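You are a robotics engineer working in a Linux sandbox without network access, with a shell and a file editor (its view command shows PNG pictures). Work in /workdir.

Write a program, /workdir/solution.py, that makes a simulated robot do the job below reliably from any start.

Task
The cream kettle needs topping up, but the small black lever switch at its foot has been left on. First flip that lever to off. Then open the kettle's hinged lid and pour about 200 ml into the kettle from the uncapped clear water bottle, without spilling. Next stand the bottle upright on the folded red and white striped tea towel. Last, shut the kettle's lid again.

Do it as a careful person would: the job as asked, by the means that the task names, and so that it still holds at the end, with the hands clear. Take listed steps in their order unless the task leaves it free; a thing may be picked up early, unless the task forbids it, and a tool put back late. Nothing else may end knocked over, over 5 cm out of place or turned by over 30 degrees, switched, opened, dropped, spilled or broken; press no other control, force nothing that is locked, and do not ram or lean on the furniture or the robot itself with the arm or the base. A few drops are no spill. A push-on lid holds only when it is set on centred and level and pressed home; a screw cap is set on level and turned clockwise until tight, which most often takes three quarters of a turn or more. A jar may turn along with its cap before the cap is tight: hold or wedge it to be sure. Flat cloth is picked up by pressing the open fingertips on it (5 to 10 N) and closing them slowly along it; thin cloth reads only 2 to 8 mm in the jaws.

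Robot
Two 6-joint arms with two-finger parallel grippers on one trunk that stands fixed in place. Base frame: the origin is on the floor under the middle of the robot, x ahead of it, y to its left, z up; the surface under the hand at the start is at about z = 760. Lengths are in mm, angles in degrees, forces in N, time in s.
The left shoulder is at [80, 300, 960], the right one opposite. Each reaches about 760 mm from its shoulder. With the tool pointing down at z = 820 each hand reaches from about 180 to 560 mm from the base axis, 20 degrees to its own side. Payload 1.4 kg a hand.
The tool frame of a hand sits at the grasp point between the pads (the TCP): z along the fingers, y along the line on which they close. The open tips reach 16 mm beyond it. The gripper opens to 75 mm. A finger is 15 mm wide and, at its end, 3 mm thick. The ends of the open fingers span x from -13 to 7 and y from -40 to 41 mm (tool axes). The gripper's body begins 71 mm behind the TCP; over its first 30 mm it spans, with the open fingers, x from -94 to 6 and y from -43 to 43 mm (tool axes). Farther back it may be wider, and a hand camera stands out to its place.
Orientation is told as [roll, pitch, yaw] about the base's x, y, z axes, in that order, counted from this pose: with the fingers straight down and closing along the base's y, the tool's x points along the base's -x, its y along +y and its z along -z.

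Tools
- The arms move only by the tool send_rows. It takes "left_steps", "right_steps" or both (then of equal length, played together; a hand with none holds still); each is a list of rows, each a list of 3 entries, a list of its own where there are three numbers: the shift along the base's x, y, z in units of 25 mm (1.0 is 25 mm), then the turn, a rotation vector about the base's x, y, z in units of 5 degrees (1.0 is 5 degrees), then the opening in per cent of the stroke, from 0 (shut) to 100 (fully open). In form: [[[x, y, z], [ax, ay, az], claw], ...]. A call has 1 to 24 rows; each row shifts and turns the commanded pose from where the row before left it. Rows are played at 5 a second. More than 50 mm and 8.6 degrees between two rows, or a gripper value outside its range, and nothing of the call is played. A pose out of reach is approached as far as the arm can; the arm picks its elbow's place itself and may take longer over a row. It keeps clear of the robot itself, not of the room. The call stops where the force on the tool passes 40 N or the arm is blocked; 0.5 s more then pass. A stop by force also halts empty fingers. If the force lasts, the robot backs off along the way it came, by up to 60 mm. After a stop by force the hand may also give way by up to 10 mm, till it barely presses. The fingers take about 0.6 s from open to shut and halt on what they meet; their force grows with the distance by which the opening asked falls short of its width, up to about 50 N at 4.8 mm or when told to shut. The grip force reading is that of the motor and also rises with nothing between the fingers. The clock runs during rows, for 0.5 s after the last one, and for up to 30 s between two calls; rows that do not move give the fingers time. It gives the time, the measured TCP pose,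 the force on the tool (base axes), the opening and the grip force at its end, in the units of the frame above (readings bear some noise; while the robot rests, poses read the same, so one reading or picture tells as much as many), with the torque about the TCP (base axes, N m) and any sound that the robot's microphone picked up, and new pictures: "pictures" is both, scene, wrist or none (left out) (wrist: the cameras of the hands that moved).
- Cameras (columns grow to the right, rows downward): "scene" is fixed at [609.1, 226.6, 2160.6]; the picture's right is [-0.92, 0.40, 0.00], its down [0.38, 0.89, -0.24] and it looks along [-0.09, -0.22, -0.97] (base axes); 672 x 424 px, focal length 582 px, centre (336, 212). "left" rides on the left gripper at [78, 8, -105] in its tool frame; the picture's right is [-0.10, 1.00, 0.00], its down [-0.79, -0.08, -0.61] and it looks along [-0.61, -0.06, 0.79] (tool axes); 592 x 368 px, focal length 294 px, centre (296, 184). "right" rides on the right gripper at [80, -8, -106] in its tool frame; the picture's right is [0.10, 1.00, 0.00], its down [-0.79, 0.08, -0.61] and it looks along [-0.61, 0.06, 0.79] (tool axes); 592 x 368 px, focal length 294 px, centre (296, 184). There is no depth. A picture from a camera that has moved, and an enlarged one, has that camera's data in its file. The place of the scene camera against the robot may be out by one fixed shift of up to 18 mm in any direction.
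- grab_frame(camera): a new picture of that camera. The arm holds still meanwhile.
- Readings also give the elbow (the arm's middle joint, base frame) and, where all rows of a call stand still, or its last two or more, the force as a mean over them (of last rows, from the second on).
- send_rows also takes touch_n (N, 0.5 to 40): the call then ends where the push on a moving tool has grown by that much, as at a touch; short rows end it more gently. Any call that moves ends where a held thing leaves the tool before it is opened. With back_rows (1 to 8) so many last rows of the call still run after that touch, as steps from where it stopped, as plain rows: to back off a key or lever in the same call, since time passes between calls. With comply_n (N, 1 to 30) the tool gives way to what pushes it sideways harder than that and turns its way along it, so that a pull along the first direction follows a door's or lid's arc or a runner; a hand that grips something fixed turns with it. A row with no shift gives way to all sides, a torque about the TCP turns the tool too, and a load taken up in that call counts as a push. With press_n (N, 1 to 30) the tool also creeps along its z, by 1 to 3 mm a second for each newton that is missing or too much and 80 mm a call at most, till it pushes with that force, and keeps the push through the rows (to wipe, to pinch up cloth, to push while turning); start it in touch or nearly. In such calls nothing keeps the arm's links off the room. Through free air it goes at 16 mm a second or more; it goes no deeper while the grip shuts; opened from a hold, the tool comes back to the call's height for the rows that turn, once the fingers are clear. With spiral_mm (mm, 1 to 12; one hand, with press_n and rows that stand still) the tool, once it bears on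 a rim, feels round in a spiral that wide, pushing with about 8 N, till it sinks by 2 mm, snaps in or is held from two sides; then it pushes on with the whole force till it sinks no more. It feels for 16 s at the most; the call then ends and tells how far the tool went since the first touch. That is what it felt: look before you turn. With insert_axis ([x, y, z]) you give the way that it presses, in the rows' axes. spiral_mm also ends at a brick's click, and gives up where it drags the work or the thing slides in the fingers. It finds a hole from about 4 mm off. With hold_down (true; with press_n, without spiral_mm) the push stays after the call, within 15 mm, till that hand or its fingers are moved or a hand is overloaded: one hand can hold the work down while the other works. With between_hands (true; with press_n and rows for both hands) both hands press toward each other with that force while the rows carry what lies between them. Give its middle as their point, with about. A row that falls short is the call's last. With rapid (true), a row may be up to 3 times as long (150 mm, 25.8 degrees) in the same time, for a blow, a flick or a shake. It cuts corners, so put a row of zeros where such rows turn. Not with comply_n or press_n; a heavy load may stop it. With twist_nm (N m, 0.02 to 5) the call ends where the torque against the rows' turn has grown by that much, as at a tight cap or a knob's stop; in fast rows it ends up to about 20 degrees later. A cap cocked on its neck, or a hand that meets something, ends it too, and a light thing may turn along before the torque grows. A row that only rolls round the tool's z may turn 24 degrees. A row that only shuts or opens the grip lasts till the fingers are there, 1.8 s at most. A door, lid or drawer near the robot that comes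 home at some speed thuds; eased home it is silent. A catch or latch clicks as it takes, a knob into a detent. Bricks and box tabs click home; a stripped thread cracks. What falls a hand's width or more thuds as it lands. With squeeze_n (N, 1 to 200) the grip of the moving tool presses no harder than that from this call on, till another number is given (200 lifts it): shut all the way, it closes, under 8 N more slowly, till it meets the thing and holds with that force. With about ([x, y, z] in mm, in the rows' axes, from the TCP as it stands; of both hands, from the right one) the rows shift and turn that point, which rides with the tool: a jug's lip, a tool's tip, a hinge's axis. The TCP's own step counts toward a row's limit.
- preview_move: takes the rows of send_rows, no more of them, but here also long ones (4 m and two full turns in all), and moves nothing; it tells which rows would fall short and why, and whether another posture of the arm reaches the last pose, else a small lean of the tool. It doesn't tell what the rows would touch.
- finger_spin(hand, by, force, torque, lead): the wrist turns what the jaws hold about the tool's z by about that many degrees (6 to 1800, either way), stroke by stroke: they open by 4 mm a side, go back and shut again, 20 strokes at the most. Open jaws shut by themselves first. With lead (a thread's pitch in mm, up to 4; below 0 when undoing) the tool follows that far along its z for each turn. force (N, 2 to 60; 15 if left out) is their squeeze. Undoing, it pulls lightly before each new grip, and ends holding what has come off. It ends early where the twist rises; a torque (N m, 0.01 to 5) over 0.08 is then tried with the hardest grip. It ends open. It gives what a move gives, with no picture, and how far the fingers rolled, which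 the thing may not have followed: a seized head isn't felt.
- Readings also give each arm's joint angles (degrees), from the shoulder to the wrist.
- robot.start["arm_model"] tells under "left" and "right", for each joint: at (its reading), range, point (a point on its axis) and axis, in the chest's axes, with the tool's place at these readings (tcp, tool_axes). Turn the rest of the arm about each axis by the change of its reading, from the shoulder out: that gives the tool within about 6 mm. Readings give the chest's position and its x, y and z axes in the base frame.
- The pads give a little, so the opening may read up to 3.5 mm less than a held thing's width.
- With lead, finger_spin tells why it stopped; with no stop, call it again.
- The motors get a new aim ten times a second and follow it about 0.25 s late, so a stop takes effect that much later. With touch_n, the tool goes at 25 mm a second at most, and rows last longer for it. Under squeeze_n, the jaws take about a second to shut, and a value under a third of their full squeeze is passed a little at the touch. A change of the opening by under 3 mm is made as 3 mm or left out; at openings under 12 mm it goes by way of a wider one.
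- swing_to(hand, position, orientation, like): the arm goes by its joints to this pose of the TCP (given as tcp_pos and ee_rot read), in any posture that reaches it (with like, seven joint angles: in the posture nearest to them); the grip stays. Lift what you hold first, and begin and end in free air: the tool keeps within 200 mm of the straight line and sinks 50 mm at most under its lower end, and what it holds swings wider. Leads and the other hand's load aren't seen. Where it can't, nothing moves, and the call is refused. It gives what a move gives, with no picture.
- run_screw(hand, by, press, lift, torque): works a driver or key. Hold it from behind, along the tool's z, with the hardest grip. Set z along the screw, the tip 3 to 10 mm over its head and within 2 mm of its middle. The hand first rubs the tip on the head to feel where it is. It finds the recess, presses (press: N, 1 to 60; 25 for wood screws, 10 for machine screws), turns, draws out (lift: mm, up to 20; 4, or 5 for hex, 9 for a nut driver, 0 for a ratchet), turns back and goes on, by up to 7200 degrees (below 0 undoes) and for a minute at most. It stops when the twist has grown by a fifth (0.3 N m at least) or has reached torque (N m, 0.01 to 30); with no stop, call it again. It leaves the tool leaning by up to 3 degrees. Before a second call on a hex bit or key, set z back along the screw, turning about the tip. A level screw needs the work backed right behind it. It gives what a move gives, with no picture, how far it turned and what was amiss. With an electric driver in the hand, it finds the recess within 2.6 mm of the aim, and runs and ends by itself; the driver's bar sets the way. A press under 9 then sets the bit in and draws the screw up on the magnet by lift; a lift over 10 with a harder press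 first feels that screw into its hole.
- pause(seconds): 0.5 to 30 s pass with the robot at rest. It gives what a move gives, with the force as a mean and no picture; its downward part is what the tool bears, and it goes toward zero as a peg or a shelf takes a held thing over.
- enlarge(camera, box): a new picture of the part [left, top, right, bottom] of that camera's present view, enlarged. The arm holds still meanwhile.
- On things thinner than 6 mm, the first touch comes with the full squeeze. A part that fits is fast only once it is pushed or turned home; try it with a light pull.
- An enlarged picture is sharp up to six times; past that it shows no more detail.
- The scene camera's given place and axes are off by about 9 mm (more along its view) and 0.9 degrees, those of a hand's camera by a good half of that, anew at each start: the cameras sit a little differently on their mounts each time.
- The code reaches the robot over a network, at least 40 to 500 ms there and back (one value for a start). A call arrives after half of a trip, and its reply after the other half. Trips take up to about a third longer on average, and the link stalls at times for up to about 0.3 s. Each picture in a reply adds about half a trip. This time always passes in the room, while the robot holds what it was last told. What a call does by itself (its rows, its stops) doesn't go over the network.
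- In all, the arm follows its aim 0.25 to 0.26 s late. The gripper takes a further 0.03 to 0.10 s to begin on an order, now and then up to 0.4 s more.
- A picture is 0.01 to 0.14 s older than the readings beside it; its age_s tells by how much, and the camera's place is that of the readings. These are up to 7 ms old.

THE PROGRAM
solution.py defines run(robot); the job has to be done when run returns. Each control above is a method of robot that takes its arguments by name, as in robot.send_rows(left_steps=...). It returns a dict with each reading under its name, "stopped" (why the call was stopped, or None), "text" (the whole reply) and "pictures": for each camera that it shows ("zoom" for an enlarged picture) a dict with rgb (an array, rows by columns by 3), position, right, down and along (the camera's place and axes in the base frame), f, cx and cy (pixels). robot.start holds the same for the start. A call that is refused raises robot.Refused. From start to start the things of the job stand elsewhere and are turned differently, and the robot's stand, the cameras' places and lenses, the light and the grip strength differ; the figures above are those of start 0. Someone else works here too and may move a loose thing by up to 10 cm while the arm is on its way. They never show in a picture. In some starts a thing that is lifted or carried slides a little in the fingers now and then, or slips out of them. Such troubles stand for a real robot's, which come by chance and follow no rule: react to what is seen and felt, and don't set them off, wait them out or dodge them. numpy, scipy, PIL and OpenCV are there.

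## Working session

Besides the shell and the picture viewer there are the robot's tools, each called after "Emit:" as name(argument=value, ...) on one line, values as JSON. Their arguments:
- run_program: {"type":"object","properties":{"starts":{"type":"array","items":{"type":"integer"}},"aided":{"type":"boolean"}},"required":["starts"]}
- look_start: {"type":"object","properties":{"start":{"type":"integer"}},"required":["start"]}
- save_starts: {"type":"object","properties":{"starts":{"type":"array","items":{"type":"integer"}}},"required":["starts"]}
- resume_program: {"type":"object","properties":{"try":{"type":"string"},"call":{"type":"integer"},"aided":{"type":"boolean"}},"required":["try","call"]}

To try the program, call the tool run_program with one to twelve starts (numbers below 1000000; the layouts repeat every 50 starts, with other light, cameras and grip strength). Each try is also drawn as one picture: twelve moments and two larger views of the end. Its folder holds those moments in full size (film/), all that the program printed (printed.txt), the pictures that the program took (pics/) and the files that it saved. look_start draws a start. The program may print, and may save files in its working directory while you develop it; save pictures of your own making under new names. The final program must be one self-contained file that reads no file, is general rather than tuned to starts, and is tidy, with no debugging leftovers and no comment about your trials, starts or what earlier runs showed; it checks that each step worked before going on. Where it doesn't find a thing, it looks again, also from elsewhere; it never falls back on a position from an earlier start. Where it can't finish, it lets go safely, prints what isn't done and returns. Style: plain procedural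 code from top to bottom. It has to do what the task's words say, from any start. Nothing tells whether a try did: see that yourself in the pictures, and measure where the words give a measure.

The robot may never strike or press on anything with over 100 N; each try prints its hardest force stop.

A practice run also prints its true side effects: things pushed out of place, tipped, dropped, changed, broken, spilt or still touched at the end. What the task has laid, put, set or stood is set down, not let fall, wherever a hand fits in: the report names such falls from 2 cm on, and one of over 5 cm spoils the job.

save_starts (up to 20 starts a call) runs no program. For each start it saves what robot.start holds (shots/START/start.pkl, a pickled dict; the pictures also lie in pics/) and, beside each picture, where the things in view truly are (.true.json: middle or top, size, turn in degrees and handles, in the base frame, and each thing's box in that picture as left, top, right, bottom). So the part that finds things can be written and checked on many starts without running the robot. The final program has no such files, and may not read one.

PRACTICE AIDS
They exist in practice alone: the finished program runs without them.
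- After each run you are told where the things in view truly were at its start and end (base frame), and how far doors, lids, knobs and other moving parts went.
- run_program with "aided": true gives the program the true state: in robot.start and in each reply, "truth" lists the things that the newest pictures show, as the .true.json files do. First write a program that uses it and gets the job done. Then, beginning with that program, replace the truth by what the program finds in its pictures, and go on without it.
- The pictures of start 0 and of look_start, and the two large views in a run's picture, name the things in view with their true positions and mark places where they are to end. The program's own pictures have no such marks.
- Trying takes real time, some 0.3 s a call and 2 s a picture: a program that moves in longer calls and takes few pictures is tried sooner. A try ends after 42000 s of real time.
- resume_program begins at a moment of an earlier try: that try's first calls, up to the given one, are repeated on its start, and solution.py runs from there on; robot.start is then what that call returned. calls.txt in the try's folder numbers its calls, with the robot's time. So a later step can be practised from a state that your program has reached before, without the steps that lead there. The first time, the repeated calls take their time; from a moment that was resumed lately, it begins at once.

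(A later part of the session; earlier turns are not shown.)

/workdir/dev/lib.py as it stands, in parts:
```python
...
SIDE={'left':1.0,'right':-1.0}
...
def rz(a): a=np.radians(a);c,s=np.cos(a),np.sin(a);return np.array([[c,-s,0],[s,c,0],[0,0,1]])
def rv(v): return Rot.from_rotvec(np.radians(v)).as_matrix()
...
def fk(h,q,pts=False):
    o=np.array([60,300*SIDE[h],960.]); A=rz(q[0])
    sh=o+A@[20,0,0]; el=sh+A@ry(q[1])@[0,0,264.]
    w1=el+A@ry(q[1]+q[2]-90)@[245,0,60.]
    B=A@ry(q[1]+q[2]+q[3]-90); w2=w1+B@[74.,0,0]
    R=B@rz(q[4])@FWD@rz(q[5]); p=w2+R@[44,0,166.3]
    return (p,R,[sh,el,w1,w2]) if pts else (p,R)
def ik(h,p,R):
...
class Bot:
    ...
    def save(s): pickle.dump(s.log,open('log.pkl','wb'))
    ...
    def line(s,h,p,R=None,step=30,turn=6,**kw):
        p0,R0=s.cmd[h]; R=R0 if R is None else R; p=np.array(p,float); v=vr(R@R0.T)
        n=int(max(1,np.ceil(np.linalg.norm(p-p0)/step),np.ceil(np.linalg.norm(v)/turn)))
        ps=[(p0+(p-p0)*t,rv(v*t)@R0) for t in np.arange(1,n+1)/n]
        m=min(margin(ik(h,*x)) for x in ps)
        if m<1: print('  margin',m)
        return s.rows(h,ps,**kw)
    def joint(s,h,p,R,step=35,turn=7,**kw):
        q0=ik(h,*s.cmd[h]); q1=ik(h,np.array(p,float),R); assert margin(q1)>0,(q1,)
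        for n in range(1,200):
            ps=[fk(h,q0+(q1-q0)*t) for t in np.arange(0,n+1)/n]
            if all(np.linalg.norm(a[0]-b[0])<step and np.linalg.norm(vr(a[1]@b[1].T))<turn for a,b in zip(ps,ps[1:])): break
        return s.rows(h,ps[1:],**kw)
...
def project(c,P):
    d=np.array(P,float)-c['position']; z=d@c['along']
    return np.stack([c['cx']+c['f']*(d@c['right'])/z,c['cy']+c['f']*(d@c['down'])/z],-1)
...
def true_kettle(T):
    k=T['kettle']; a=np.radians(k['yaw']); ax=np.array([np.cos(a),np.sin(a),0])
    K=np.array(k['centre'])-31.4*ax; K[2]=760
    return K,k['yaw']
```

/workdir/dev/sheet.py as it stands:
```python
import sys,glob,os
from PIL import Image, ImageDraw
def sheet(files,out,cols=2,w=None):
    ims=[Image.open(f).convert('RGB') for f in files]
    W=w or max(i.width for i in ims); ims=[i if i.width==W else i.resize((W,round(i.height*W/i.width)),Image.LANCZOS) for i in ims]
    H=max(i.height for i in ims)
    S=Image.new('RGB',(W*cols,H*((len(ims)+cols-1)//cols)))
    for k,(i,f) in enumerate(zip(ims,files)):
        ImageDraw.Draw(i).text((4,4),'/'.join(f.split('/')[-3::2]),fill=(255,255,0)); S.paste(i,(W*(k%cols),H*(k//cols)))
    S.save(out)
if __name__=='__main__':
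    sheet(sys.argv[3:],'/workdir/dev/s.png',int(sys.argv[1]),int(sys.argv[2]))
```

View /workdir/dev/s.png

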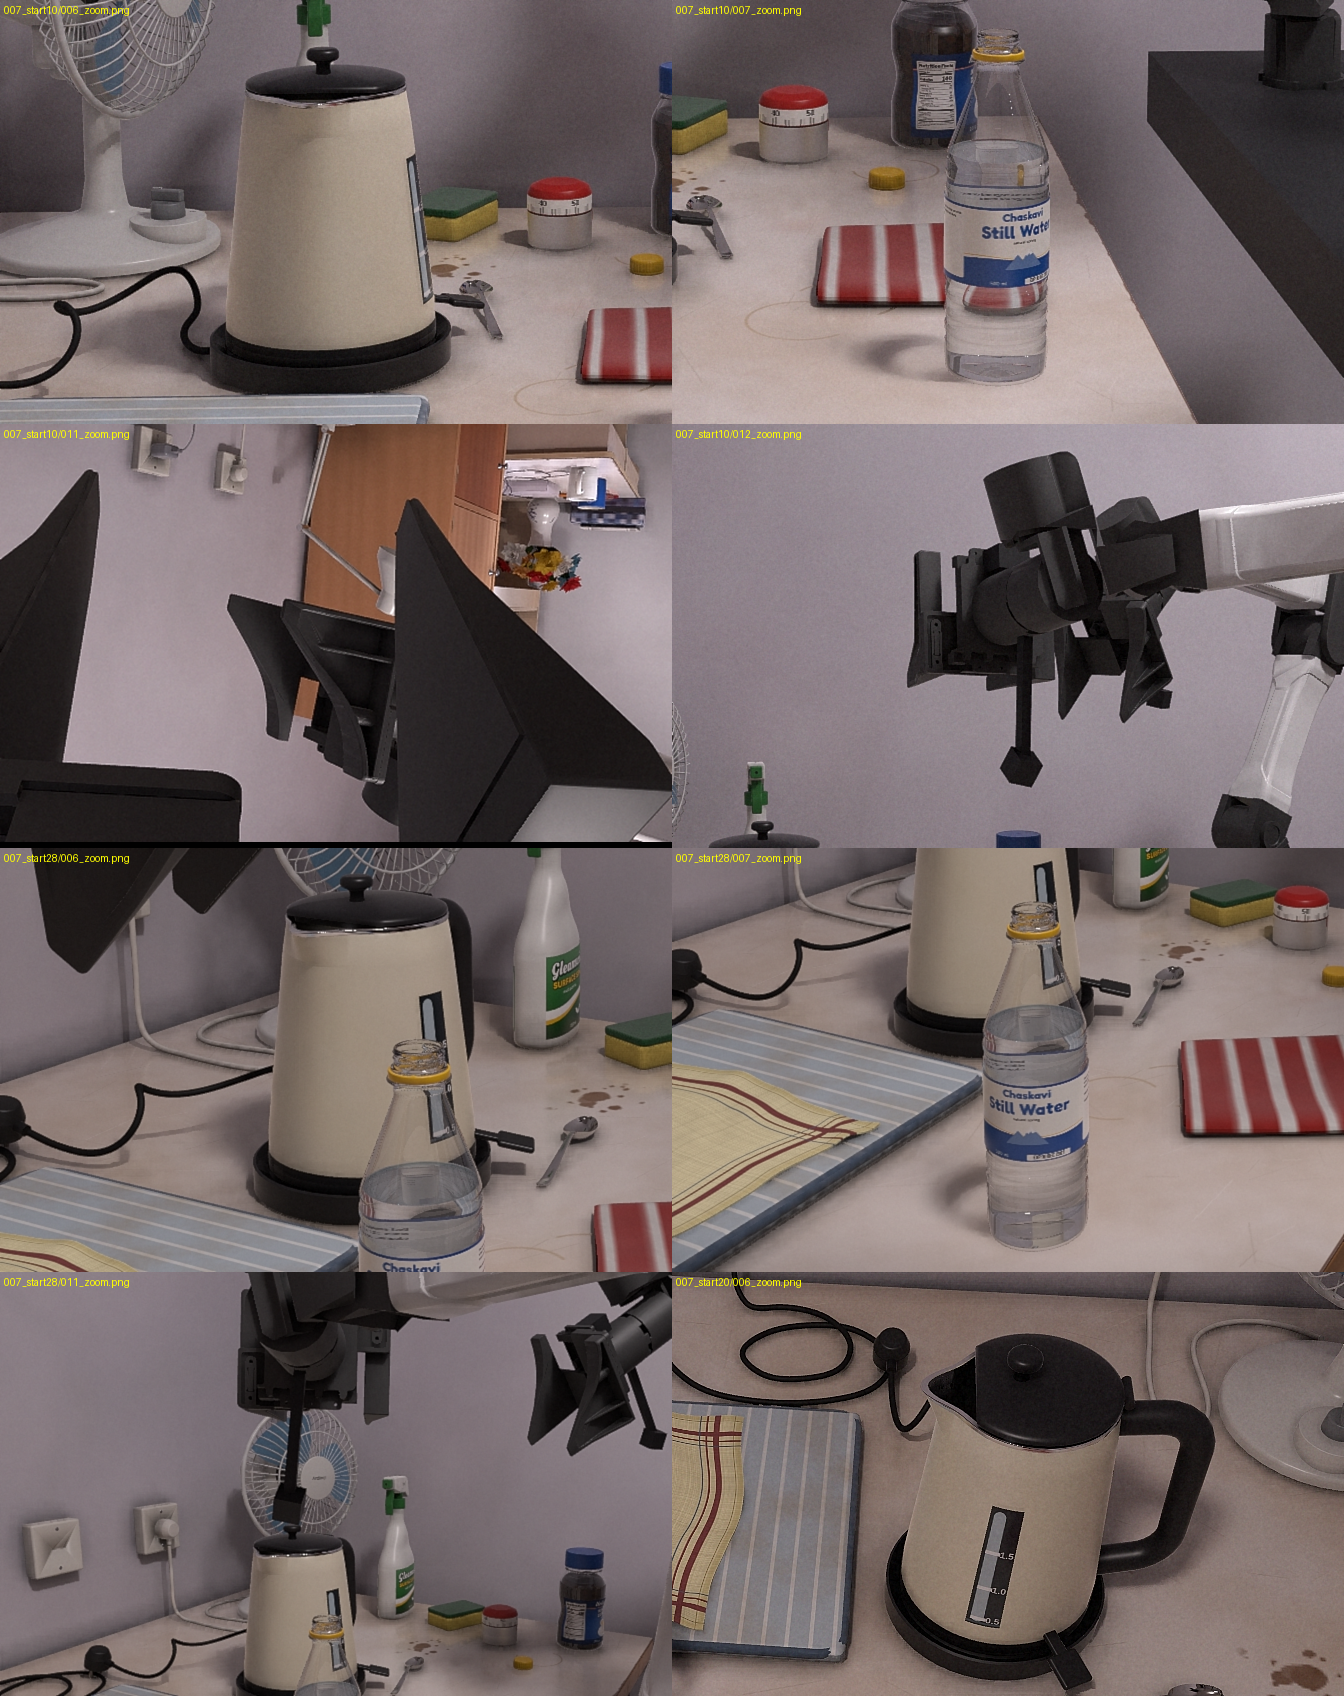

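```bash
cd /workdir; cat >> dev/lib.py <<'E'
def cam_of(h,p,R):
    s=SIDE[h]
    return dict(position=p+R@[79,8*s,-105.5],right=R@[-0.105*s,0.9945,0],down=R@[-0.787,-0.083*s,-0.611],along=R@[-0.608,-0.064*s,0.7915],f=294.2,cx=296.,cy=184.)
HAND=np.array([[x,y,z] for x,y,z in [(7,40,16),(7,-40,16),(-13,40,16),(-13,-40,16),(7,70,-71),(7,-70,-71),(-94,45,-71),(-94,-45,-71),(100,25,-90),(100,-25,-90),(100,25,-125),(100,-25,-125),(-110,0,-166),(-10,0,-240)]],float)
def quiet():
    import sys; sys.stdout=open('out.txt','w',buffering=1)
E
cat > solution.py <<'E'
import sys; sys.path.insert(0,'/workdir/dev')
from lib import *
def run(robot):
    quiet()
    b=Bot(robot)
    try:
        K,yaw=true_kettle(b.truth); B=np.array(b.truth['water bottle']['centre'])
        rng=np.random.default_rng(int(B[0]))
        for h in SIDE:
            p,R=b.cmd[h]; b.line(h,p+[0,0,115],tag='up')
        park={h:fk(h,np.array([5*SIDE[h],-15,95,80,0,0])) for h in SIDE}
        for h in SIDE: b.joint(h,*park[h],tag='park')
        for h in SIDE:
            s=SIDE[h]
            b.joint(h,*fk(h,np.array([-25*s,-5,90,85,0,0])),tag='look',pictures='wrist')
            qs=[]
            while len(qs)<11:
                q=rng.uniform([-70,-40,50,-60,-65,-100],[70,50,150,84,65,100]); p,R=fk(h,q); c=cam_of(h,p,R)
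                W=p+HAND@R.T
                if W[:,2].min()<1015 or (W[:,1]*s).min()<-100 or abs(W[:,1]).max()>420 or W[:,0].max()>640 or W[:,0].min()<170: continue
                P=np.array([K+[0,0,0],K+[0,0,230]])
                if ((P-c['position'])@c['along']).min()<150: continue
                uv=project(c,P)
                if uv[:,1].min()<35 or uv[:,1].max()>215 or abs(uv[:,0]-296).max()>170: continue
                q0=qs[-1] if qs else ik(h,*b.cmd[h]); ok=True
                for t in np.linspace(0,1,12):
                    p,R=fk(h,q0+(q-q0)*t); W=p+HAND@R.T
                    if W[:,2].min()<1012 or (W[:,1]*s).min()<-120: ok=False
                if ok: qs.append(q)
            for q in qs: b.joint(h,*fk(h,q),tag='cal',pictures='wrist')
            b.joint(h,*fk(h,np.array([0,-15,85,70,0,0])),tag='park')
            b.joint(h,*park[h],tag='shut',claw=0,pictures='wrist')
    finally: b.save()
E
```

```text
(no output)
```

Emit:
run_program(starts=[0,9,13,19], aided=true)

```text
start 0: the program ran to its end; ended at 95 s after 34 calls; force stops 0; side effects: none; picture: runs/008_start0/film.png
truly, at the start (base frame, mm): kettle switch middle [604.0, -165.0, 789.0], turned to 14.0 degrees (shut 0.0, open 14.0); kettle lid middle [701.0, -113.0, 975.0], turned to -0.0 degrees (shut 0.0, open 82.0); water bottle middle [534.0, 203.0, 866.0], turned 98.0 degrees; kettle middle [700.0, -141.0, 874.0], turned -90.0 degrees; folded tea towel middle [405.0, -193.0, 768.0], turned -27.0 degrees; lid middle [450.0, -350.0, 766.0], turned -90.0 degrees; lid middle [400.0, -500.0, 913.0], turned -90.0 degrees; coffee jar middle [400.0, -500.0, 841.0], turned -90.0 degrees; dial middle [530.0, -450.0, 808.0], turned to 0.0 degrees (shut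 0.0, open 355.0); kitchen timer middle [530.0, -450.0, 777.0], turned -90.0 degrees; teaspoon middle [590.0, -220.0, 767.0], turned -78.0 degrees; sponge middle [640.0, -510.0, 776.0]; kettle base middle [700.0, -110.0, 771.0], turned -90.0 degrees; mobile phone middle [625.0, 575.0, 765.0], turned 76.0 degrees; table ironing board middle [765.0, 250.0, 768.0], turned -90.0 degrees; creased handkerchief middle [768.0, 247.0, 777.0], its own corners [[626.0, 385.0, 778.0], [628.0, 126.0, 780.0], [893.0, 120.0, 777.0], [891.0, 379.0, 781.0]], 100% lying open
truly, at the end (base frame, mm): kettle switch middle [604.0, -165.0, 789.0], turned to 14.0 degrees (shut 0.0, open 14.0); kettle lid middle [701.0, -113.0, 975.0], turned to -0.0 degrees (shut 0.0, open 82.0); water bottle middle [534.0, 203.0, 866.0], turned 98.0 degrees; kettle middle [700.0, -141.0, 874.0], turned -90.0 degrees; folded tea towel middle [405.0, -193.0, 768.0], turned -27.0 degrees; lid middle [400.0, -500.0, 913.0], turned -90.0 degrees; coffee jar middle [400.0, -500.0, 841.0], turned -90.0 degrees; lid middle [450.0, -350.0, 766.0], turned -90.0 degrees; dial middle [530.0, -450.0, 808.0], turned to 0.0 degrees (shut 0.0, open 355.0); kitchen timer middle [530.0, -450.0, 777.0], turned -90.0 degrees
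truly, parts that move: kettle switch turns from 0 (shut) to 14 (open) degrees: 14 at the start, 14 to 14 on the way, 14 at the end; kettle lid turns from 0 (shut) to 82 (open) degrees: -0 at the start, -0 to -0 on the way, -0 at the end; dial turns from 0 (shut) to 355 (open) degrees: 0 at the start, 0 to 0 on the way, 0 at the end; spray bottle trigger turns from 0 (shut) to 20 (open) degrees: -0 at the start, -0 to -0 on the way, -0 at the end

start 9: the program ran to its end; ended at 120 s after 37 calls; force stops 0; side effects: none; picture: runs/008_start9/film.png
truly, at the start (base frame, mm): kettle switch middle [504.0, -165.0, 789.0], turned to 14.0 degrees (shut 0.0, open 14.0); kettle lid middle [601.0, -113.0, 975.0], turned to -0.0 degrees (shut 0.0, open 82.0); water bottle middle [352.0, 111.0, 866.0], turned 155.0 degrees; kettle middle [600.0, -141.0, 874.0], turned -90.0 degrees; folded tea towel middle [323.0, -99.0, 768.0], turned -78.0 degrees; lid middle [350.0, -350.0, 766.0], turned -90.0 degrees; teaspoon middle [490.0, -220.0, 767.0], turned -78.0 degrees; dial middle [430.0, -450.0, 808.0], turned to 0.0 degrees (shut 0.0, open 355.0); kitchen timer middle [430.0, -450.0, 777.0], turned -90.0 degrees; lid middle [300.0, -500.0, 913.0], turned -90.0 degrees; sponge middle [540.0, -510.0, 776.0]; creased handkerchief middle [668.0, 247.0, 777.0], its own corners [[526.0, 385.0, 778.0], [528.0, 126.0, 780.0], [793.0, 120.0, 777.0], [791.0, 379.0, 781.0]], 100% lying open; table ironing board middle [665.0, 250.0, 768.0], turned -90.0 degrees; kettle base middle [600.0, -110.0, 771.0], turned -90.0 degrees; mobile phone middle [525.0, 575.0, 765.0], turned 76.0 degrees; spray bottle trigger middle [664.0, -474.0, 985.0], turned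 to -0.0 degrees (shut 0.0, open 20.0)
truly, at the end (base frame, mm): kettle switch middle [504.0, -165.0, 789.0], turned to 14.0 degrees (shut 0.0, open 14.0); kettle lid middle [601.0, -113.0, 975.0], turned to -0.0 degrees (shut 0.0, open 82.0); water bottle middle [352.0, 111.0, 866.0], turned 155.0 degrees; kettle middle [600.0, -141.0, 874.0], turned -90.0 degrees; folded tea towel middle [323.0, -99.0, 768.0], turned -78.0 degrees; lid middle [300.0, -500.0, 913.0], turned -90.0 degrees; coffee jar middle [300.0, -500.0, 841.0], turned -90.0 degrees; lid middle [350.0, -350.0, 766.0], turned -90.0 degrees; dial middle [430.0, -450.0, 808.0], turned to 0.0 degrees (shut 0.0, open 355.0); kitchen timer middle [430.0, -450.0, 777.0], turned -90.0 degrees; teaspoon middle [490.0, -220.0, 767.0], turned -78.0 degrees; spray bottle trigger middle [664.0, -474.0, 985.0], turned to -0.0 degrees (shut 0.0, open 20.0); sponge middle [540.0, -510.0, 776.0]
truly, parts that move: kettle switch turns from 0 (shut) to 14 (open) degrees: 14 at the start, 14 to 14 on the way, 14 at the end; kettle lid turns from 0 (shut) to 82 (open) degrees: -0 at the start, -0 to -0 on the way, -0 at the end; dial turns from 0 (shut) to 355 (open) degrees: 0 at the start, 0 to 0 on the way, 0 at the end; spray bottle trigger turns from 0 (shut) to 20 (open) degrees: -0 at the start, -0 to -0 on the way, -0 at the end; desk fan vanes turns from 0 (shut) to 180 (open) degrees: 0 at the start, 0 to 0 on the way, 0 at the end

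start 13: the program ran to its end; ended at 109 s after 39 calls; force stops 0; side effects: none; picture: runs/008_start13/film.png
truly, at the start (base frame, mm): kettle switch middle [504.0, -165.0, 789.0], turned to 14.0 degrees (shut 0.0, open 14.0); kettle lid middle [601.0, -113.0, 975.0], turned to -0.0 degrees (shut 0.0, open 82.0); water bottle middle [410.0, 216.0, 866.0], turned 129.0 degrees; kettle middle [600.0, -141.0, 874.0], turned -90.0 degrees; folded tea towel middle [310.0, -40.0, 768.0], turned 10.0 degrees; lid middle [350.0, -350.0, 766.0], turned -90.0 degrees; teaspoon middle [490.0, -220.0, 767.0], turned -78.0 degrees; dial middle [430.0, -450.0, 808.0], turned to 0.0 degrees (shut 0.0, open 355.0); kitchen timer middle [430.0, -450.0, 777.0], turned -90.0 degrees; coffee jar middle [300.0, -500.0, 841.0], turned -90.0 degrees; sponge middle [540.0, -510.0, 776.0]; creased handkerchief middle [668.0, 247.0, 777.0], its own corners [[526.0, 385.0, 778.0], [528.0, 126.0, 780.0], [793.0, 120.0, 777.0], [791.0, 379.0, 781.0]], 100% lying open; table ironing board middle [665.0, 250.0, 768.0], turned -90.0 degrees; kettle base middle [600.0, -110.0, 771.0], turned -90.0 degrees; mobile phone middle [525.0, 575.0, 765.0], turned 76.0 degrees; spray bottle middle [670.0, -510.0, 895.0], turned -80.0 degrees
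truly, at the end (base frame, mm): kettle switch middle [504.0, -165.0, 789.0], turned to 14.0 degrees (shut 0.0, open 14.0); kettle lid middle [601.0, -113.0, 975.0], turned to -0.0 degrees (shut 0.0, open 82.0); water bottle middle [410.0, 216.0, 866.0], turned 129.0 degrees; kettle middle [600.0, -141.0, 874.0], turned -90.0 degrees; folded tea towel middle [310.0, -40.0, 768.0], turned 10.0 degrees; lid middle [300.0, -500.0, 913.0], turned -90.0 degrees; coffee jar middle [300.0, -500.0, 841.0], turned -90.0 degrees; lid middle [350.0, -350.0, 766.0], turned -90.0 degrees; dial middle [430.0, -450.0, 808.0], turned to 0.0 degrees (shut 0.0, open 355.0); kitchen timer middle [430.0, -450.0, 777.0], turned -90.0 degrees; teaspoon middle [490.0, -220.0, 767.0], turned -78.0 degrees; spray bottle trigger middle [664.0, -474.0, 985.0], turned to -0.0 degrees (shut 0.0, open 20.0); sponge middle [540.0, -510.0, 776.0]
truly, parts that move: kettle switch turns from 0 (shut) to 14 (open) degrees: 14 at the start, 14 to 14 on the way, 14 at the end; kettle lid turns from 0 (shut) to 82 (open) degrees: -0 at the start, -0 to -0 on the way, -0 at the end; dial turns from 0 (shut) to 355 (open) degrees: 0 at the start, 0 to 0 on the way, 0 at the end; desk fan vanes turns from 0 (shut) to 180 (open) degrees: 0 at the start, 0 to 0 on the way, 0 at the end; spray bottle trigger turns from 0 (shut) to 20 (open) degrees: -0 at the start, -0 to -0 on the way, -0 at the end

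start 19: the program ran to its end; ended at 91 s after 35 calls; force stops 0; side effects: none; picture: runs/008_start19/film.png
truly, at the start (base frame, mm): kettle switch middle [504.0, -115.0, 789.0], turned to 14.0 degrees (shut 0.0, open 14.0); kettle lid middle [601.0, -63.0, 975.0], turned to -0.0 degrees (shut 0.0, open 82.0); water bottle middle [400.0, 181.0, 866.0], turned 104.0 degrees; kettle middle [600.0, -91.0, 874.0], turned -90.0 degrees; folded tea towel middle [298.0, -163.0, 768.0], turned -176.0 degrees; lid middle [350.0, -300.0, 766.0], turned -90.0 degrees; dial middle [430.0, -400.0, 808.0], turned to 0.0 degrees (shut 0.0, open 355.0); kitchen timer middle [430.0, -400.0, 777.0], turned -90.0 degrees; coffee jar middle [300.0, -450.0, 841.0], turned -90.0 degrees; teaspoon middle [490.0, -170.0, 767.0], turned -78.0 degrees; sponge middle [540.0, -460.0, 776.0]; creased handkerchief middle [668.0, 297.0, 777.0], its own corners [[526.0, 435.0, 778.0], [528.0, 176.0, 780.0], [793.0, 170.0, 777.0], [791.0, 429.0, 781.0]], 100% lying open; table ironing board middle [665.0, 300.0, 768.0], turned -90.0 degrees; spray bottle middle [670.0, -460.0, 895.0], turned -80.0 degrees; kettle base middle [600.0, -60.0, 771.0], turned -90.0 degrees; mobile phone middle [525.0, 625.0, 765.0], turned 76.0 degrees
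truly, at the end (base frame, mm): kettle switch middle [504.0, -115.0, 789.0], turned to 14.0 degrees (shut 0.0, open 14.0); kettle lid middle [601.0, -63.0, 975.0], turned to -0.0 degrees (shut 0.0, open 82.0); water bottle middle [400.0, 181.0, 866.0], turned 104.0 degrees; kettle middle [600.0, -91.0, 874.0], turned -90.0 degrees; folded tea towel middle [298.0, -163.0, 768.0], turned -176.0 degrees; lid middle [300.0, -450.0, 913.0], turned -90.0 degrees; coffee jar middle [300.0, -450.0, 841.0], turned -90.0 degrees; dial middle [430.0, -400.0, 808.0], turned to 0.0 degrees (shut 0.0, open 355.0); lid middle [350.0, -300.0, 766.0], turned -90.0 degrees; kitchen timer middle [430.0, -400.0, 777.0], turned -90.0 degrees; teaspoon middle [490.0, -170.0, 767.0], turned -78.0 degrees; spray bottle trigger middle [664.0, -424.0, 985.0], turned to -0.0 degrees (shut 0.0, open 20.0); sponge middle [540.0, -460.0, 776.0]
truly, parts that move: kettle switch turns from 0 (shut) to 14 (open) degrees: 14 at the start, 14 to 14 on the way, 14 at the end; kettle lid turns from 0 (shut) to 82 (open) degrees: -0 at the start, -0 to -0 on the way, -0 at the end; dial turns from 0 (shut) to 355 (open) degrees: 0 at the start, 0 to 0 on the way, 0 at the end; desk fan speed dial turns from 0 (shut) to 120 (open) degrees: 0 at the start, 0 to 0 on the way, 0 at the end; desk fan vanes turns from 0 (shut) to 180 (open) degrees: 0 at the start, 0 to 0 on the way, 0 at the end; spray bottle trigger turns from 0 (shut) to 20 (open) degrees: -0 at the start, -0 to -0 on the way, -0 at the end
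```

```bash
cd /workdir; grep -h '!' runs/008_*/out.txt | cut -c1-250 | grep -v 'head pan' | head -8; python3 dev/sheet.py 3 444 $(for s in 0 9 13 19; do ls runs/008_start$s/pics/*_left.png | sed -n '2p;4p;14p'; ls runs/008_start$s/pics/*_right.png | sed -n '2p;4p;5p'; done)
```

```text
(no output)
```

View /workdir/dev/s.png

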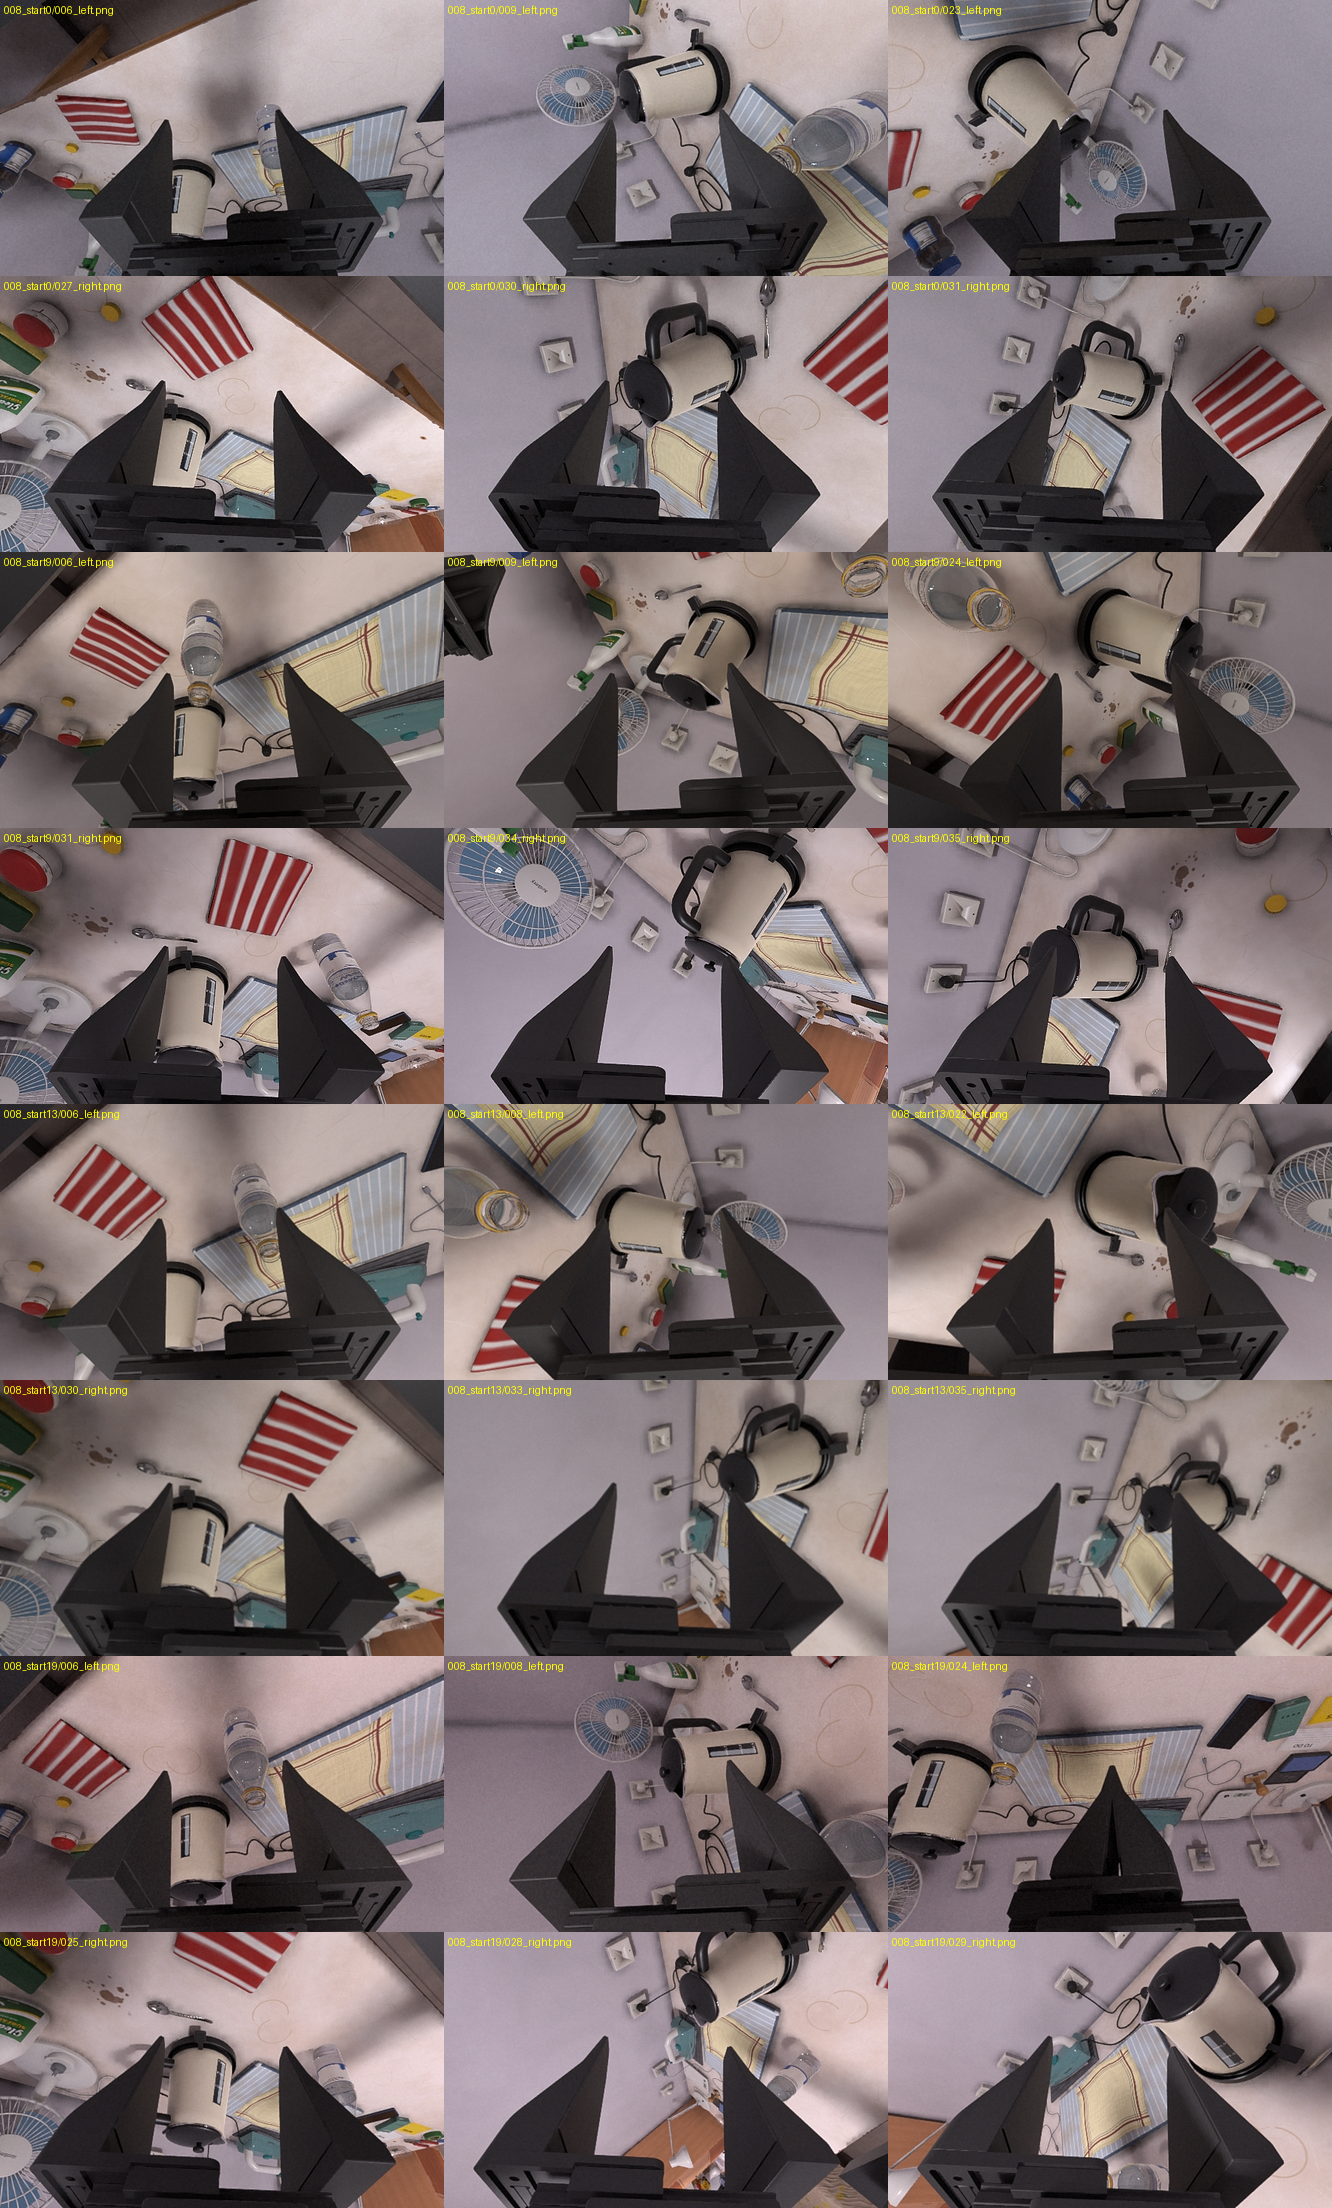

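```bash
cd /workdir; cat > dev/t.py <<'E'
import sys; sys.path.insert(0,'/workdir/dev')
from lib import *
import cv2
rows=[]
for s,k in [(0,'left'),(9,'left'),(13,'right'),(19,'right')]:
    L=pickle.load(open(f'runs/008_start{s}/log.pkl','rb'))
    e=[e for e in L if e['tag']=='look' and k in e['r']['pictures']][0]
    im=cv2.GaussianBlur(e['r']['pictures'][k]['rgb'].astype(np.float32),(0,0),1.0)+8
    l=np.log(im); y=l[...,1]-l[...,2]; r=l[...,0]-l[...,1]
    br=im.mean(2)>np.percentile(im.mean(2),50)
    print(s,np.median(y[br]).round(3),np.median(r[br]).round(3),np.percentile(im.mean(2),[5,20,50,90]))
    f=lambda a:cv2.applyColorMap(np.clip(a*255,0,255).astype(np.uint8),cv2.COLORMAP_TURBO)
    rows.append(np.hstack([f((y+0.1)/0.4),f((r+0.1)/0.4)]))
cv2.imwrite('dev/s.png',cv2.resize(np.vstack(rows),None,fx=0.75,fy=0.75,interpolation=cv2.INTER_AREA))
E
python3 dev/t.py
```

```text
0 -0.015 0.06 [ 27.3  50.1 130.2 199.9]
9 0.044 0.092 [ 31.9  50.3 124.9 185.4]
13 0.031 0.083 [ 33.4  44.7 107.3 174. ]
19 -0.006 0.107 [ 35.5  45.4 125.2 206. ]
```

View /workdir/dev/s.png

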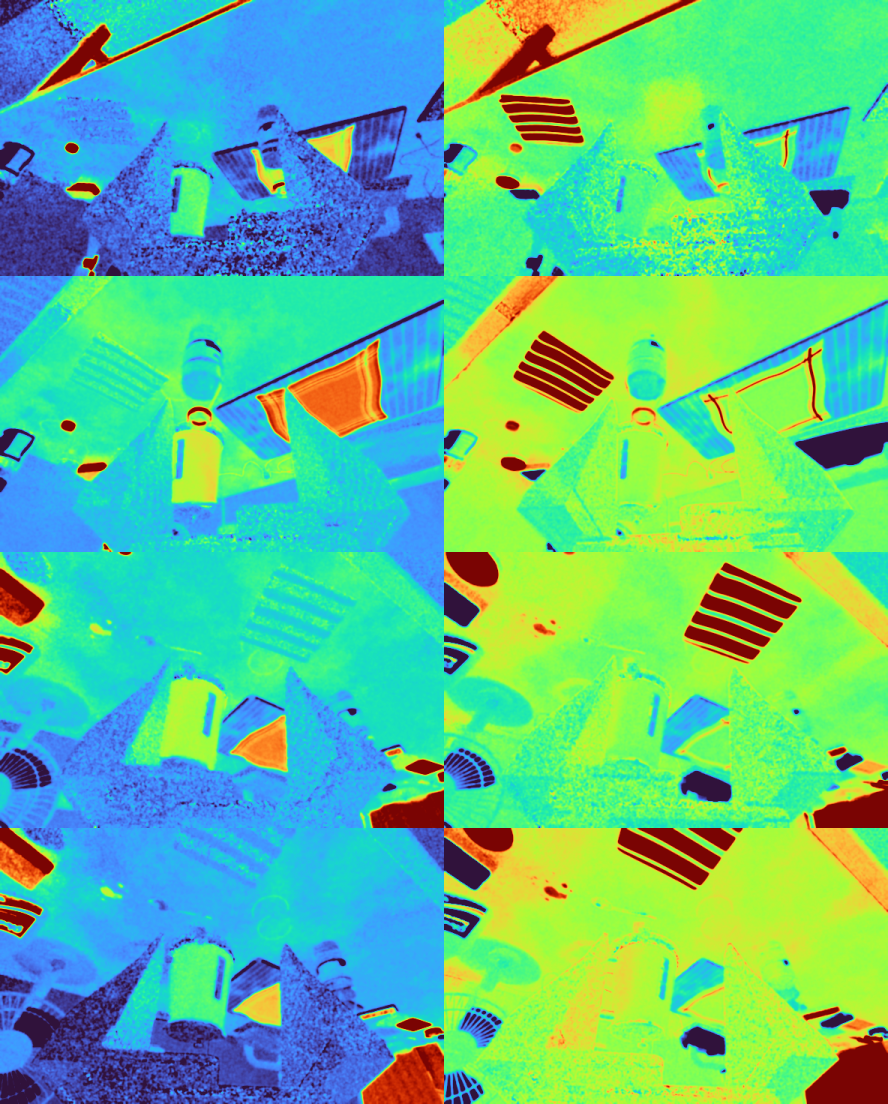

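```bash
cd /workdir; cat > dev/vis.py <<'E'
import sys; sys.path.insert(0,'/workdir/dev')
from lib import *
import cv2
from scipy.optimize import least_squares
KP=dict(r1=76.,z1=35.,r2=62.,z2=208.,rb=89.5,zb=0.5,g0=81.,g1=99.,gz0=50.,gz1=155.,gw=11.,zt=23.,rk=11.,zk=238.,xk=13.)
def axes(c): return np.array([c['right'],c['down'],c['along']])
def ring(r,z,az):
    a=np.radians(az); u=np.c_[np.cos(a),np.sin(a),0*a]
    return u*np.reshape(r,(-1,1))+np.outer(z+0*a,[0,0,1.]),u
def outline(eye,k=KP):
    """rows: point, tangent, outward, kind"""
    out=[]; Z=np.array([0,0,1.])
    rad=lambda z:k['r1']+(k['r2']-k['r1'])*(z-k['z1'])/(k['z2']-k['z1'])
    sl=(k['r1']-k['r2'])/(k['z2']-k['z1'])
    def add(P,T,O,kind,ok): out.append(np.c_[P,T+0*P,O+0*P,np.full(len(P),kind),ok])
    def facing(P,u,s):
        v=eye-P; return ((u+s*Z)*v).sum(1)/np.linalg.norm(v,axis=1)
    az=np.arange(0,360,4.)
    P,u=ring(k['r1'],k['z1'],az); add(P,np.cross(Z,u),-Z,0,(facing(P,u,sl)>0.25)&(abs(az-120)>9)&(abs(az-180)>25))
    P,u=ring(k['r2'],k['z2'],az); add(P,np.cross(Z,u),Z,3,(facing(P,u,sl)>0.25)&(abs(az-180)<125)&(abs(az-180)>25))
    P,u=ring(k['rb'],k['zb'],az); add(P,np.cross(Z,u),-Z,2,(facing(P,u,0)>0.15)&(abs(az-120)>22)&(abs(az-180)>25))
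    zz=np.arange(42,186,6.); d=np.hypot(*eye[:2]); a0=np.degrees(np.arctan2(eye[1],eye[0]))
    half=np.degrees(np.arccos(np.clip(rad(eye[2])/d,-1,1)))
    for s in (-1,1):
        a=(a0+s*half)%360; P,u=ring(rad(zz),zz,zz*0+a); add(P,Z-sl*u,u,1,zz*0+(abs(a-180)>22))
    zz=np.arange(56,150,7.)
    for s,g in ((-1,'g0'),(1,'g1')):
        P,u=ring(rad(zz),zz,k[g]+(s*k['gw']/10)*(zz-100)/50); add(P,Z-sl*u,-s*np.cross(Z,u),4,facing(P,u,sl)>0.35)
    a=np.linspace(k['g0']+4,k['g1']-4,4)
    for s,g in ((1,'gz0'),(-1,'gz1')):
        P,u=ring(rad(k[g]),k[g],a); add(P,np.cross(Z,u),s*Z,4,facing(P,u,sl)>0.35)
    return np.vstack(out)
def sample(im,uv):
    uv=np.asarray(uv,np.float32); sh=uv.shape[:-1]; n=uv.size//2; pad=-n%1024
    m=np.vstack([uv.reshape(-1,2),np.zeros((pad,2),np.float32)]).reshape(-1,1024,2)-0.5
    o=cv2.remap(im,m,None,cv2.INTER_LINEAR,borderMode=cv2.BORDER_REPLICATE)
    return o.reshape(n+pad,-1)[:n].reshape(sh+im.shape[2:])
def maps(rgb,t0=None):
    im=rgb.astype(np.float32); s=cv2.GaussianBlur(im,(0,0),1.0)+8
    y=np.log(s[...,1]/s[...,2]); lum=cv2.GaussianBlur(im.mean(2),(0,0),0.6)
    hi=np.percentile(lum,85)
    if t0 is None: t0=np.median(y[lum>hi])
    sg=lambda x:1/(1+np.exp(-np.clip(x,-30,30)))
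    dark=sg((0.42-lum/hi)/0.04)
    cream=sg((y-t0-0.05)/0.012)*sg((0.17-y+t0)/0.015)*(1-dark)
    return dict(im=im,cream=cream.astype(np.float32),dark=dark.astype(np.float32),t0=t0)
def proj(c,Rc,tc,P):
    d=(P-tc)@Rc.T; return np.stack([c['cx']+c['f']*d[...,0]/d[...,2],c['cy']+c['f']*d[...,1]/d[...,2]],-1)
def edges(c,M,Rc,tc,E,reach,free=None):
    P,T,O,kind=E[:,:3],E[:,3:6],E[:,6:9],E[:,9]
    uv=proj(c,Rc,tc,P); t=proj(c,Rc,tc,P+T)-uv; t/=np.linalg.norm(t,axis=1)[:,None]+1e-9
    n=np.c_[-t[:,1],t[:,0]]; n*=np.sign(((proj(c,Rc,tc,P+O)-uv)*n).sum(1))[:,None]
    w=6; s=np.arange(-reach-w,reach+w+.1,.5)
    G=uv[:,None,None]+s[None,:,None,None]*n[:,None,None]+np.array([-1.2,0,1.2])[None,None,:,None]*t[:,None,None]
    cr=sample(M['cream'],G).mean(2); dk=sample(M['dark'],G).mean(2); col=sample(M['im'],G).mean(2)
    def win(a,lo,hi):
        cs=np.cumsum(a,1); i=np.arange(2*w,len(s)-2*w); return (cs[:,i+hi]-cs[:,i+lo-1])/(hi-lo+1)
    bef=lambda a:win(a,-8,-1); aft=lambda a:win(a,1,8)
    k=kind[:,None]
    sc=np.where(k==2,bef(dk)-aft(dk),np.where((k==0)|(k==4),np.minimum(bef(cr)-aft(cr),win(dk,1,4)-bef(dk)+.3),bef(cr)-aft(cr)))
    ss=s[2*w:-2*w]; j=np.argmax(sc-0.25*(ss/reach)**2,1); r=np.arange(len(P)); q=sc[r,j]; j=j+2*w
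    seg=col[r[:,None],j[:,None]+np.arange(-8,9)]
    g=np.linalg.norm(seg[:,2:]-seg[:,:-2],axis=2)
    gi=np.argmax((g*np.exp(-0.5*(np.arange(-7,8)/4.)**2))[:,2:-2],1)+2
    idx=gi[:,None]+np.arange(-2,3); gg=g[r[:,None],idx]; gg=np.maximum(gg-0.5*gg.max(1,keepdims=True),0)**1+1e-9
    off=s[j]+((idx-7)*gg).sum(1)/gg.sum(1)*0.5
    hit=uv+off[:,None]*n; H,W=M['dark'].shape
    ok=(E[:,10]>0)&(q>0.4)&(hit[:,0]>3)&(hit[:,1]>3)&(hit[:,0]<W-3)&(hit[:,1]<H-3)
    if free is not None: ok&=sample(free,hit)>0.5
    return hit,n,ok
def fit_view(c,M,Rc,tc,k=KP,reaches=(20,12,8,4,3),free=None,prior=(6,40)):
    R0,t0=Rc,tc; x=np.zeros(6)
    for reach in reaches:
        E=outline(tc,k); hit,n,ok=edges(c,M,Rc,tc,E,reach,free)
        if ok.sum()<10: return R0,t0,None
        def res(x):
            e=((proj(c,R0@rv(x[:3]),t0+x[3:],E[ok,:3])-hit[ok])*n[ok]).sum(1); s=max(0.5,reach/5)
            return np.r_[np.sign(e)*np.sqrt(np.log1p((e/s)**2)),x[:3]/prior[0],x[3:]/prior[1]]
        x=least_squares(res,x,max_nfev=15).x; Rc,tc=R0@rv(x[:3]),t0+x[3:]
    e=((proj(c,Rc,tc,E[:,:3])-hit)*n).sum(1)
    return Rc,tc,dict(hit=hit,n=n,ok=ok,e=e,E=E)
def in_kettle(c,K,yaw):
    A=rz(yaw+180); U,_,V=np.linalg.svd(axes(c)); return U@V@A,A.T@(c['position']-K)
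def draw(c,Rc,tc,info,k=KP):
    im=c['rgb'].copy(); E=outline(tc,k)
    for u in proj(c,Rc,tc,E[E[:,10]>0,:3]): cv2.circle(im,tuple(np.round((u-.5)*16).astype(int)),16,(0,255,0),-1,cv2.LINE_AA,4)
    if info:
        for u in info['hit'][info['ok']&(abs(info['e'])>1)]: cv2.circle(im,tuple(np.round((u-.5)*16).astype(int)),20,(255,0,0),-1,cv2.LINE_AA,4)
    return im
def tile(ims,cols,w=None,out='/workdir/dev/s.png'):
    w=w or ims[0].shape[1]; h=round(ims[0].shape[0]*w/ims[0].shape[1])
    ims=[cv2.resize(i,(w,h),interpolation=cv2.INTER_AREA if i.shape[1]>w else cv2.INTER_CUBIC) for i in ims]
    ims+= [ims[0]*0]*(-len(ims)%cols)
    cv2.imwrite(out,np.vstack([np.hstack(ims[i:i+cols]) for i in range(0,len(ims),cols)])[...,::-1])
def load(run):
    L=pickle.load(open(f'/workdir/runs/{run}/log.pkl','rb')); T={}
    for t in L[0]['r'].get('truth',[]): T[t['name']]=t
    return L,T
E
cat > dev/kmodel.py <<'E'
from vis import *
V=[]
for run in ['007_start10','007_start28','007_start20']:
    L,T=load(run); K,yaw=true_kettle(T)
    c=[e for e in L if e['tag']=='zk'][0]['r']['pictures']['zoom']
    V.append([c,maps(c['rgb']),*in_kettle(c,K,yaw),(1,20)])
L,T=load('006_start0'); K,yaw=true_kettle(T)
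t0=maps(L[0]['r']['pictures']['right']['rgb'])['t0']
for i in (1,2,3,5):
    c=list(L[i]['r']['pictures'].values())[0]; V.append([c,maps(c['rgb'],t0),*in_kettle(c,K,yaw),(2,10)])
k=dict(KP); names=['r1','z1','r2','z2','g0','g1','gz0','gz1','gw']
for it in range(5):
    I=[]
    for v in V:
        v[2],v[3],info=fit_view(v[0],v[1],v[2],v[3],k,(40,30,20,12,8) if it==0 else (8,5) if it<3 else (3,),prior=v[4]); I.append(info)
    def res(x):
        kk=dict(k,**dict(zip(names,x))); r=[]
        for i,(v,f) in enumerate(zip(V,I)):
            y=x[len(names)+6*i:][:6]; E=outline(v[3]+y[3:],kk); ok=f['ok']
            r+=[((proj(v[0],v[2]@rv(y[:3]),v[3]+y[3:],E[ok,:3])-f['hit'][ok])*f['n'][ok]).sum(1),y[:3]/1,y[3:]/10]
        r.append([(x[3]-208)*3])
        return np.concatenate(r)
    x=least_squares(res,np.r_[[k[n] for n in names],np.zeros(6*len(V))],loss='cauchy',f_scale=2 if it<2 else .7,max_nfev=20).x
    k.update(zip(names,x))
    for i,v in enumerate(V): y=x[len(names)+6*i:][:6]; v[2]=v[2]@rv(y[:3]); v[3]=v[3]+y[3:]
    print({n:round(float(k[n]),2) for n in names},[(int(f['ok'].sum()),np.median(abs(f['e'][f['ok']])).round(2).item()) for f in I])
pickle.dump((k,V),open('kv.pkl','wb'))
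tile([draw(v[0],v[2],v[3],f,k) for v,f in zip(V,I)][:6],2)
E
cd dev; time python3 kmodel.py
```

```text
{'r1': 78.29, 'z1': 32.55, 'r2': 60.11, 'z2': 208.21, 'g0': 73.48, 'g1': 93.65, 'gz0': 49.53, 'gz1': 159.15, 'gw': -0.99} [(115, 0.99), (104, 1.03), (102, 0.89), (100, 0.65), (107, 1.79), (104, 1.23), (116, 1.06)]
{'r1': 78.49, 'z1': 32.7, 'r2': 60.03, 'z2': 208.17, 'g0': 73.42, 'g1': 93.44, 'gz0': 50.04, 'gz1': 160.15, 'gw': -0.57} [(115, 0.73), (123, 0.3), (126, 0.31), (105, 0.18), (105, 0.19), (98, 0.22), (120, 0.22)]
{'r1': 78.6, 'z1': 32.39, 'r2': 60.09, 'z2': 208.06, 'g0': 73.43, 'g1': 93.44, 'gz0': 49.81, 'gz1': 159.93, 'gw': -0.55} [(111, 0.63), (123, 0.29), (127, 0.24), (105, 0.16), (107, 0.17), (99, 0.2), (120, 0.22)]
{'r1': 78.62, 'z1': 32.35, 'r2': 60.16, 'z2': 208.06, 'g0': 73.43, 'g1': 93.42, 'gz0': 49.8, 'gz1': 159.89, 'gw': -0.52} [(101, 0.6), (124, 0.22), (125, 0.18), (102, 0.12), (103, 0.18), (91, 0.15), (118, 0.18)]
{'r1': 78.66, 'z1': 32.38, 'r2': 60.13, 'z2': 208.05, 'g0': 73.43, 'g1': 93.41, 'gz0': 49.83, 'gz1': 159.91, 'gw': -0.47} [(100, 0.57), (122, 0.21), (125, 0.17), (102, 0.11), (104, 0.19), (91, 0.14), (118, 0.17)]
real	0m9.069s
user	0m13.253s
sys	0m0.136s
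```

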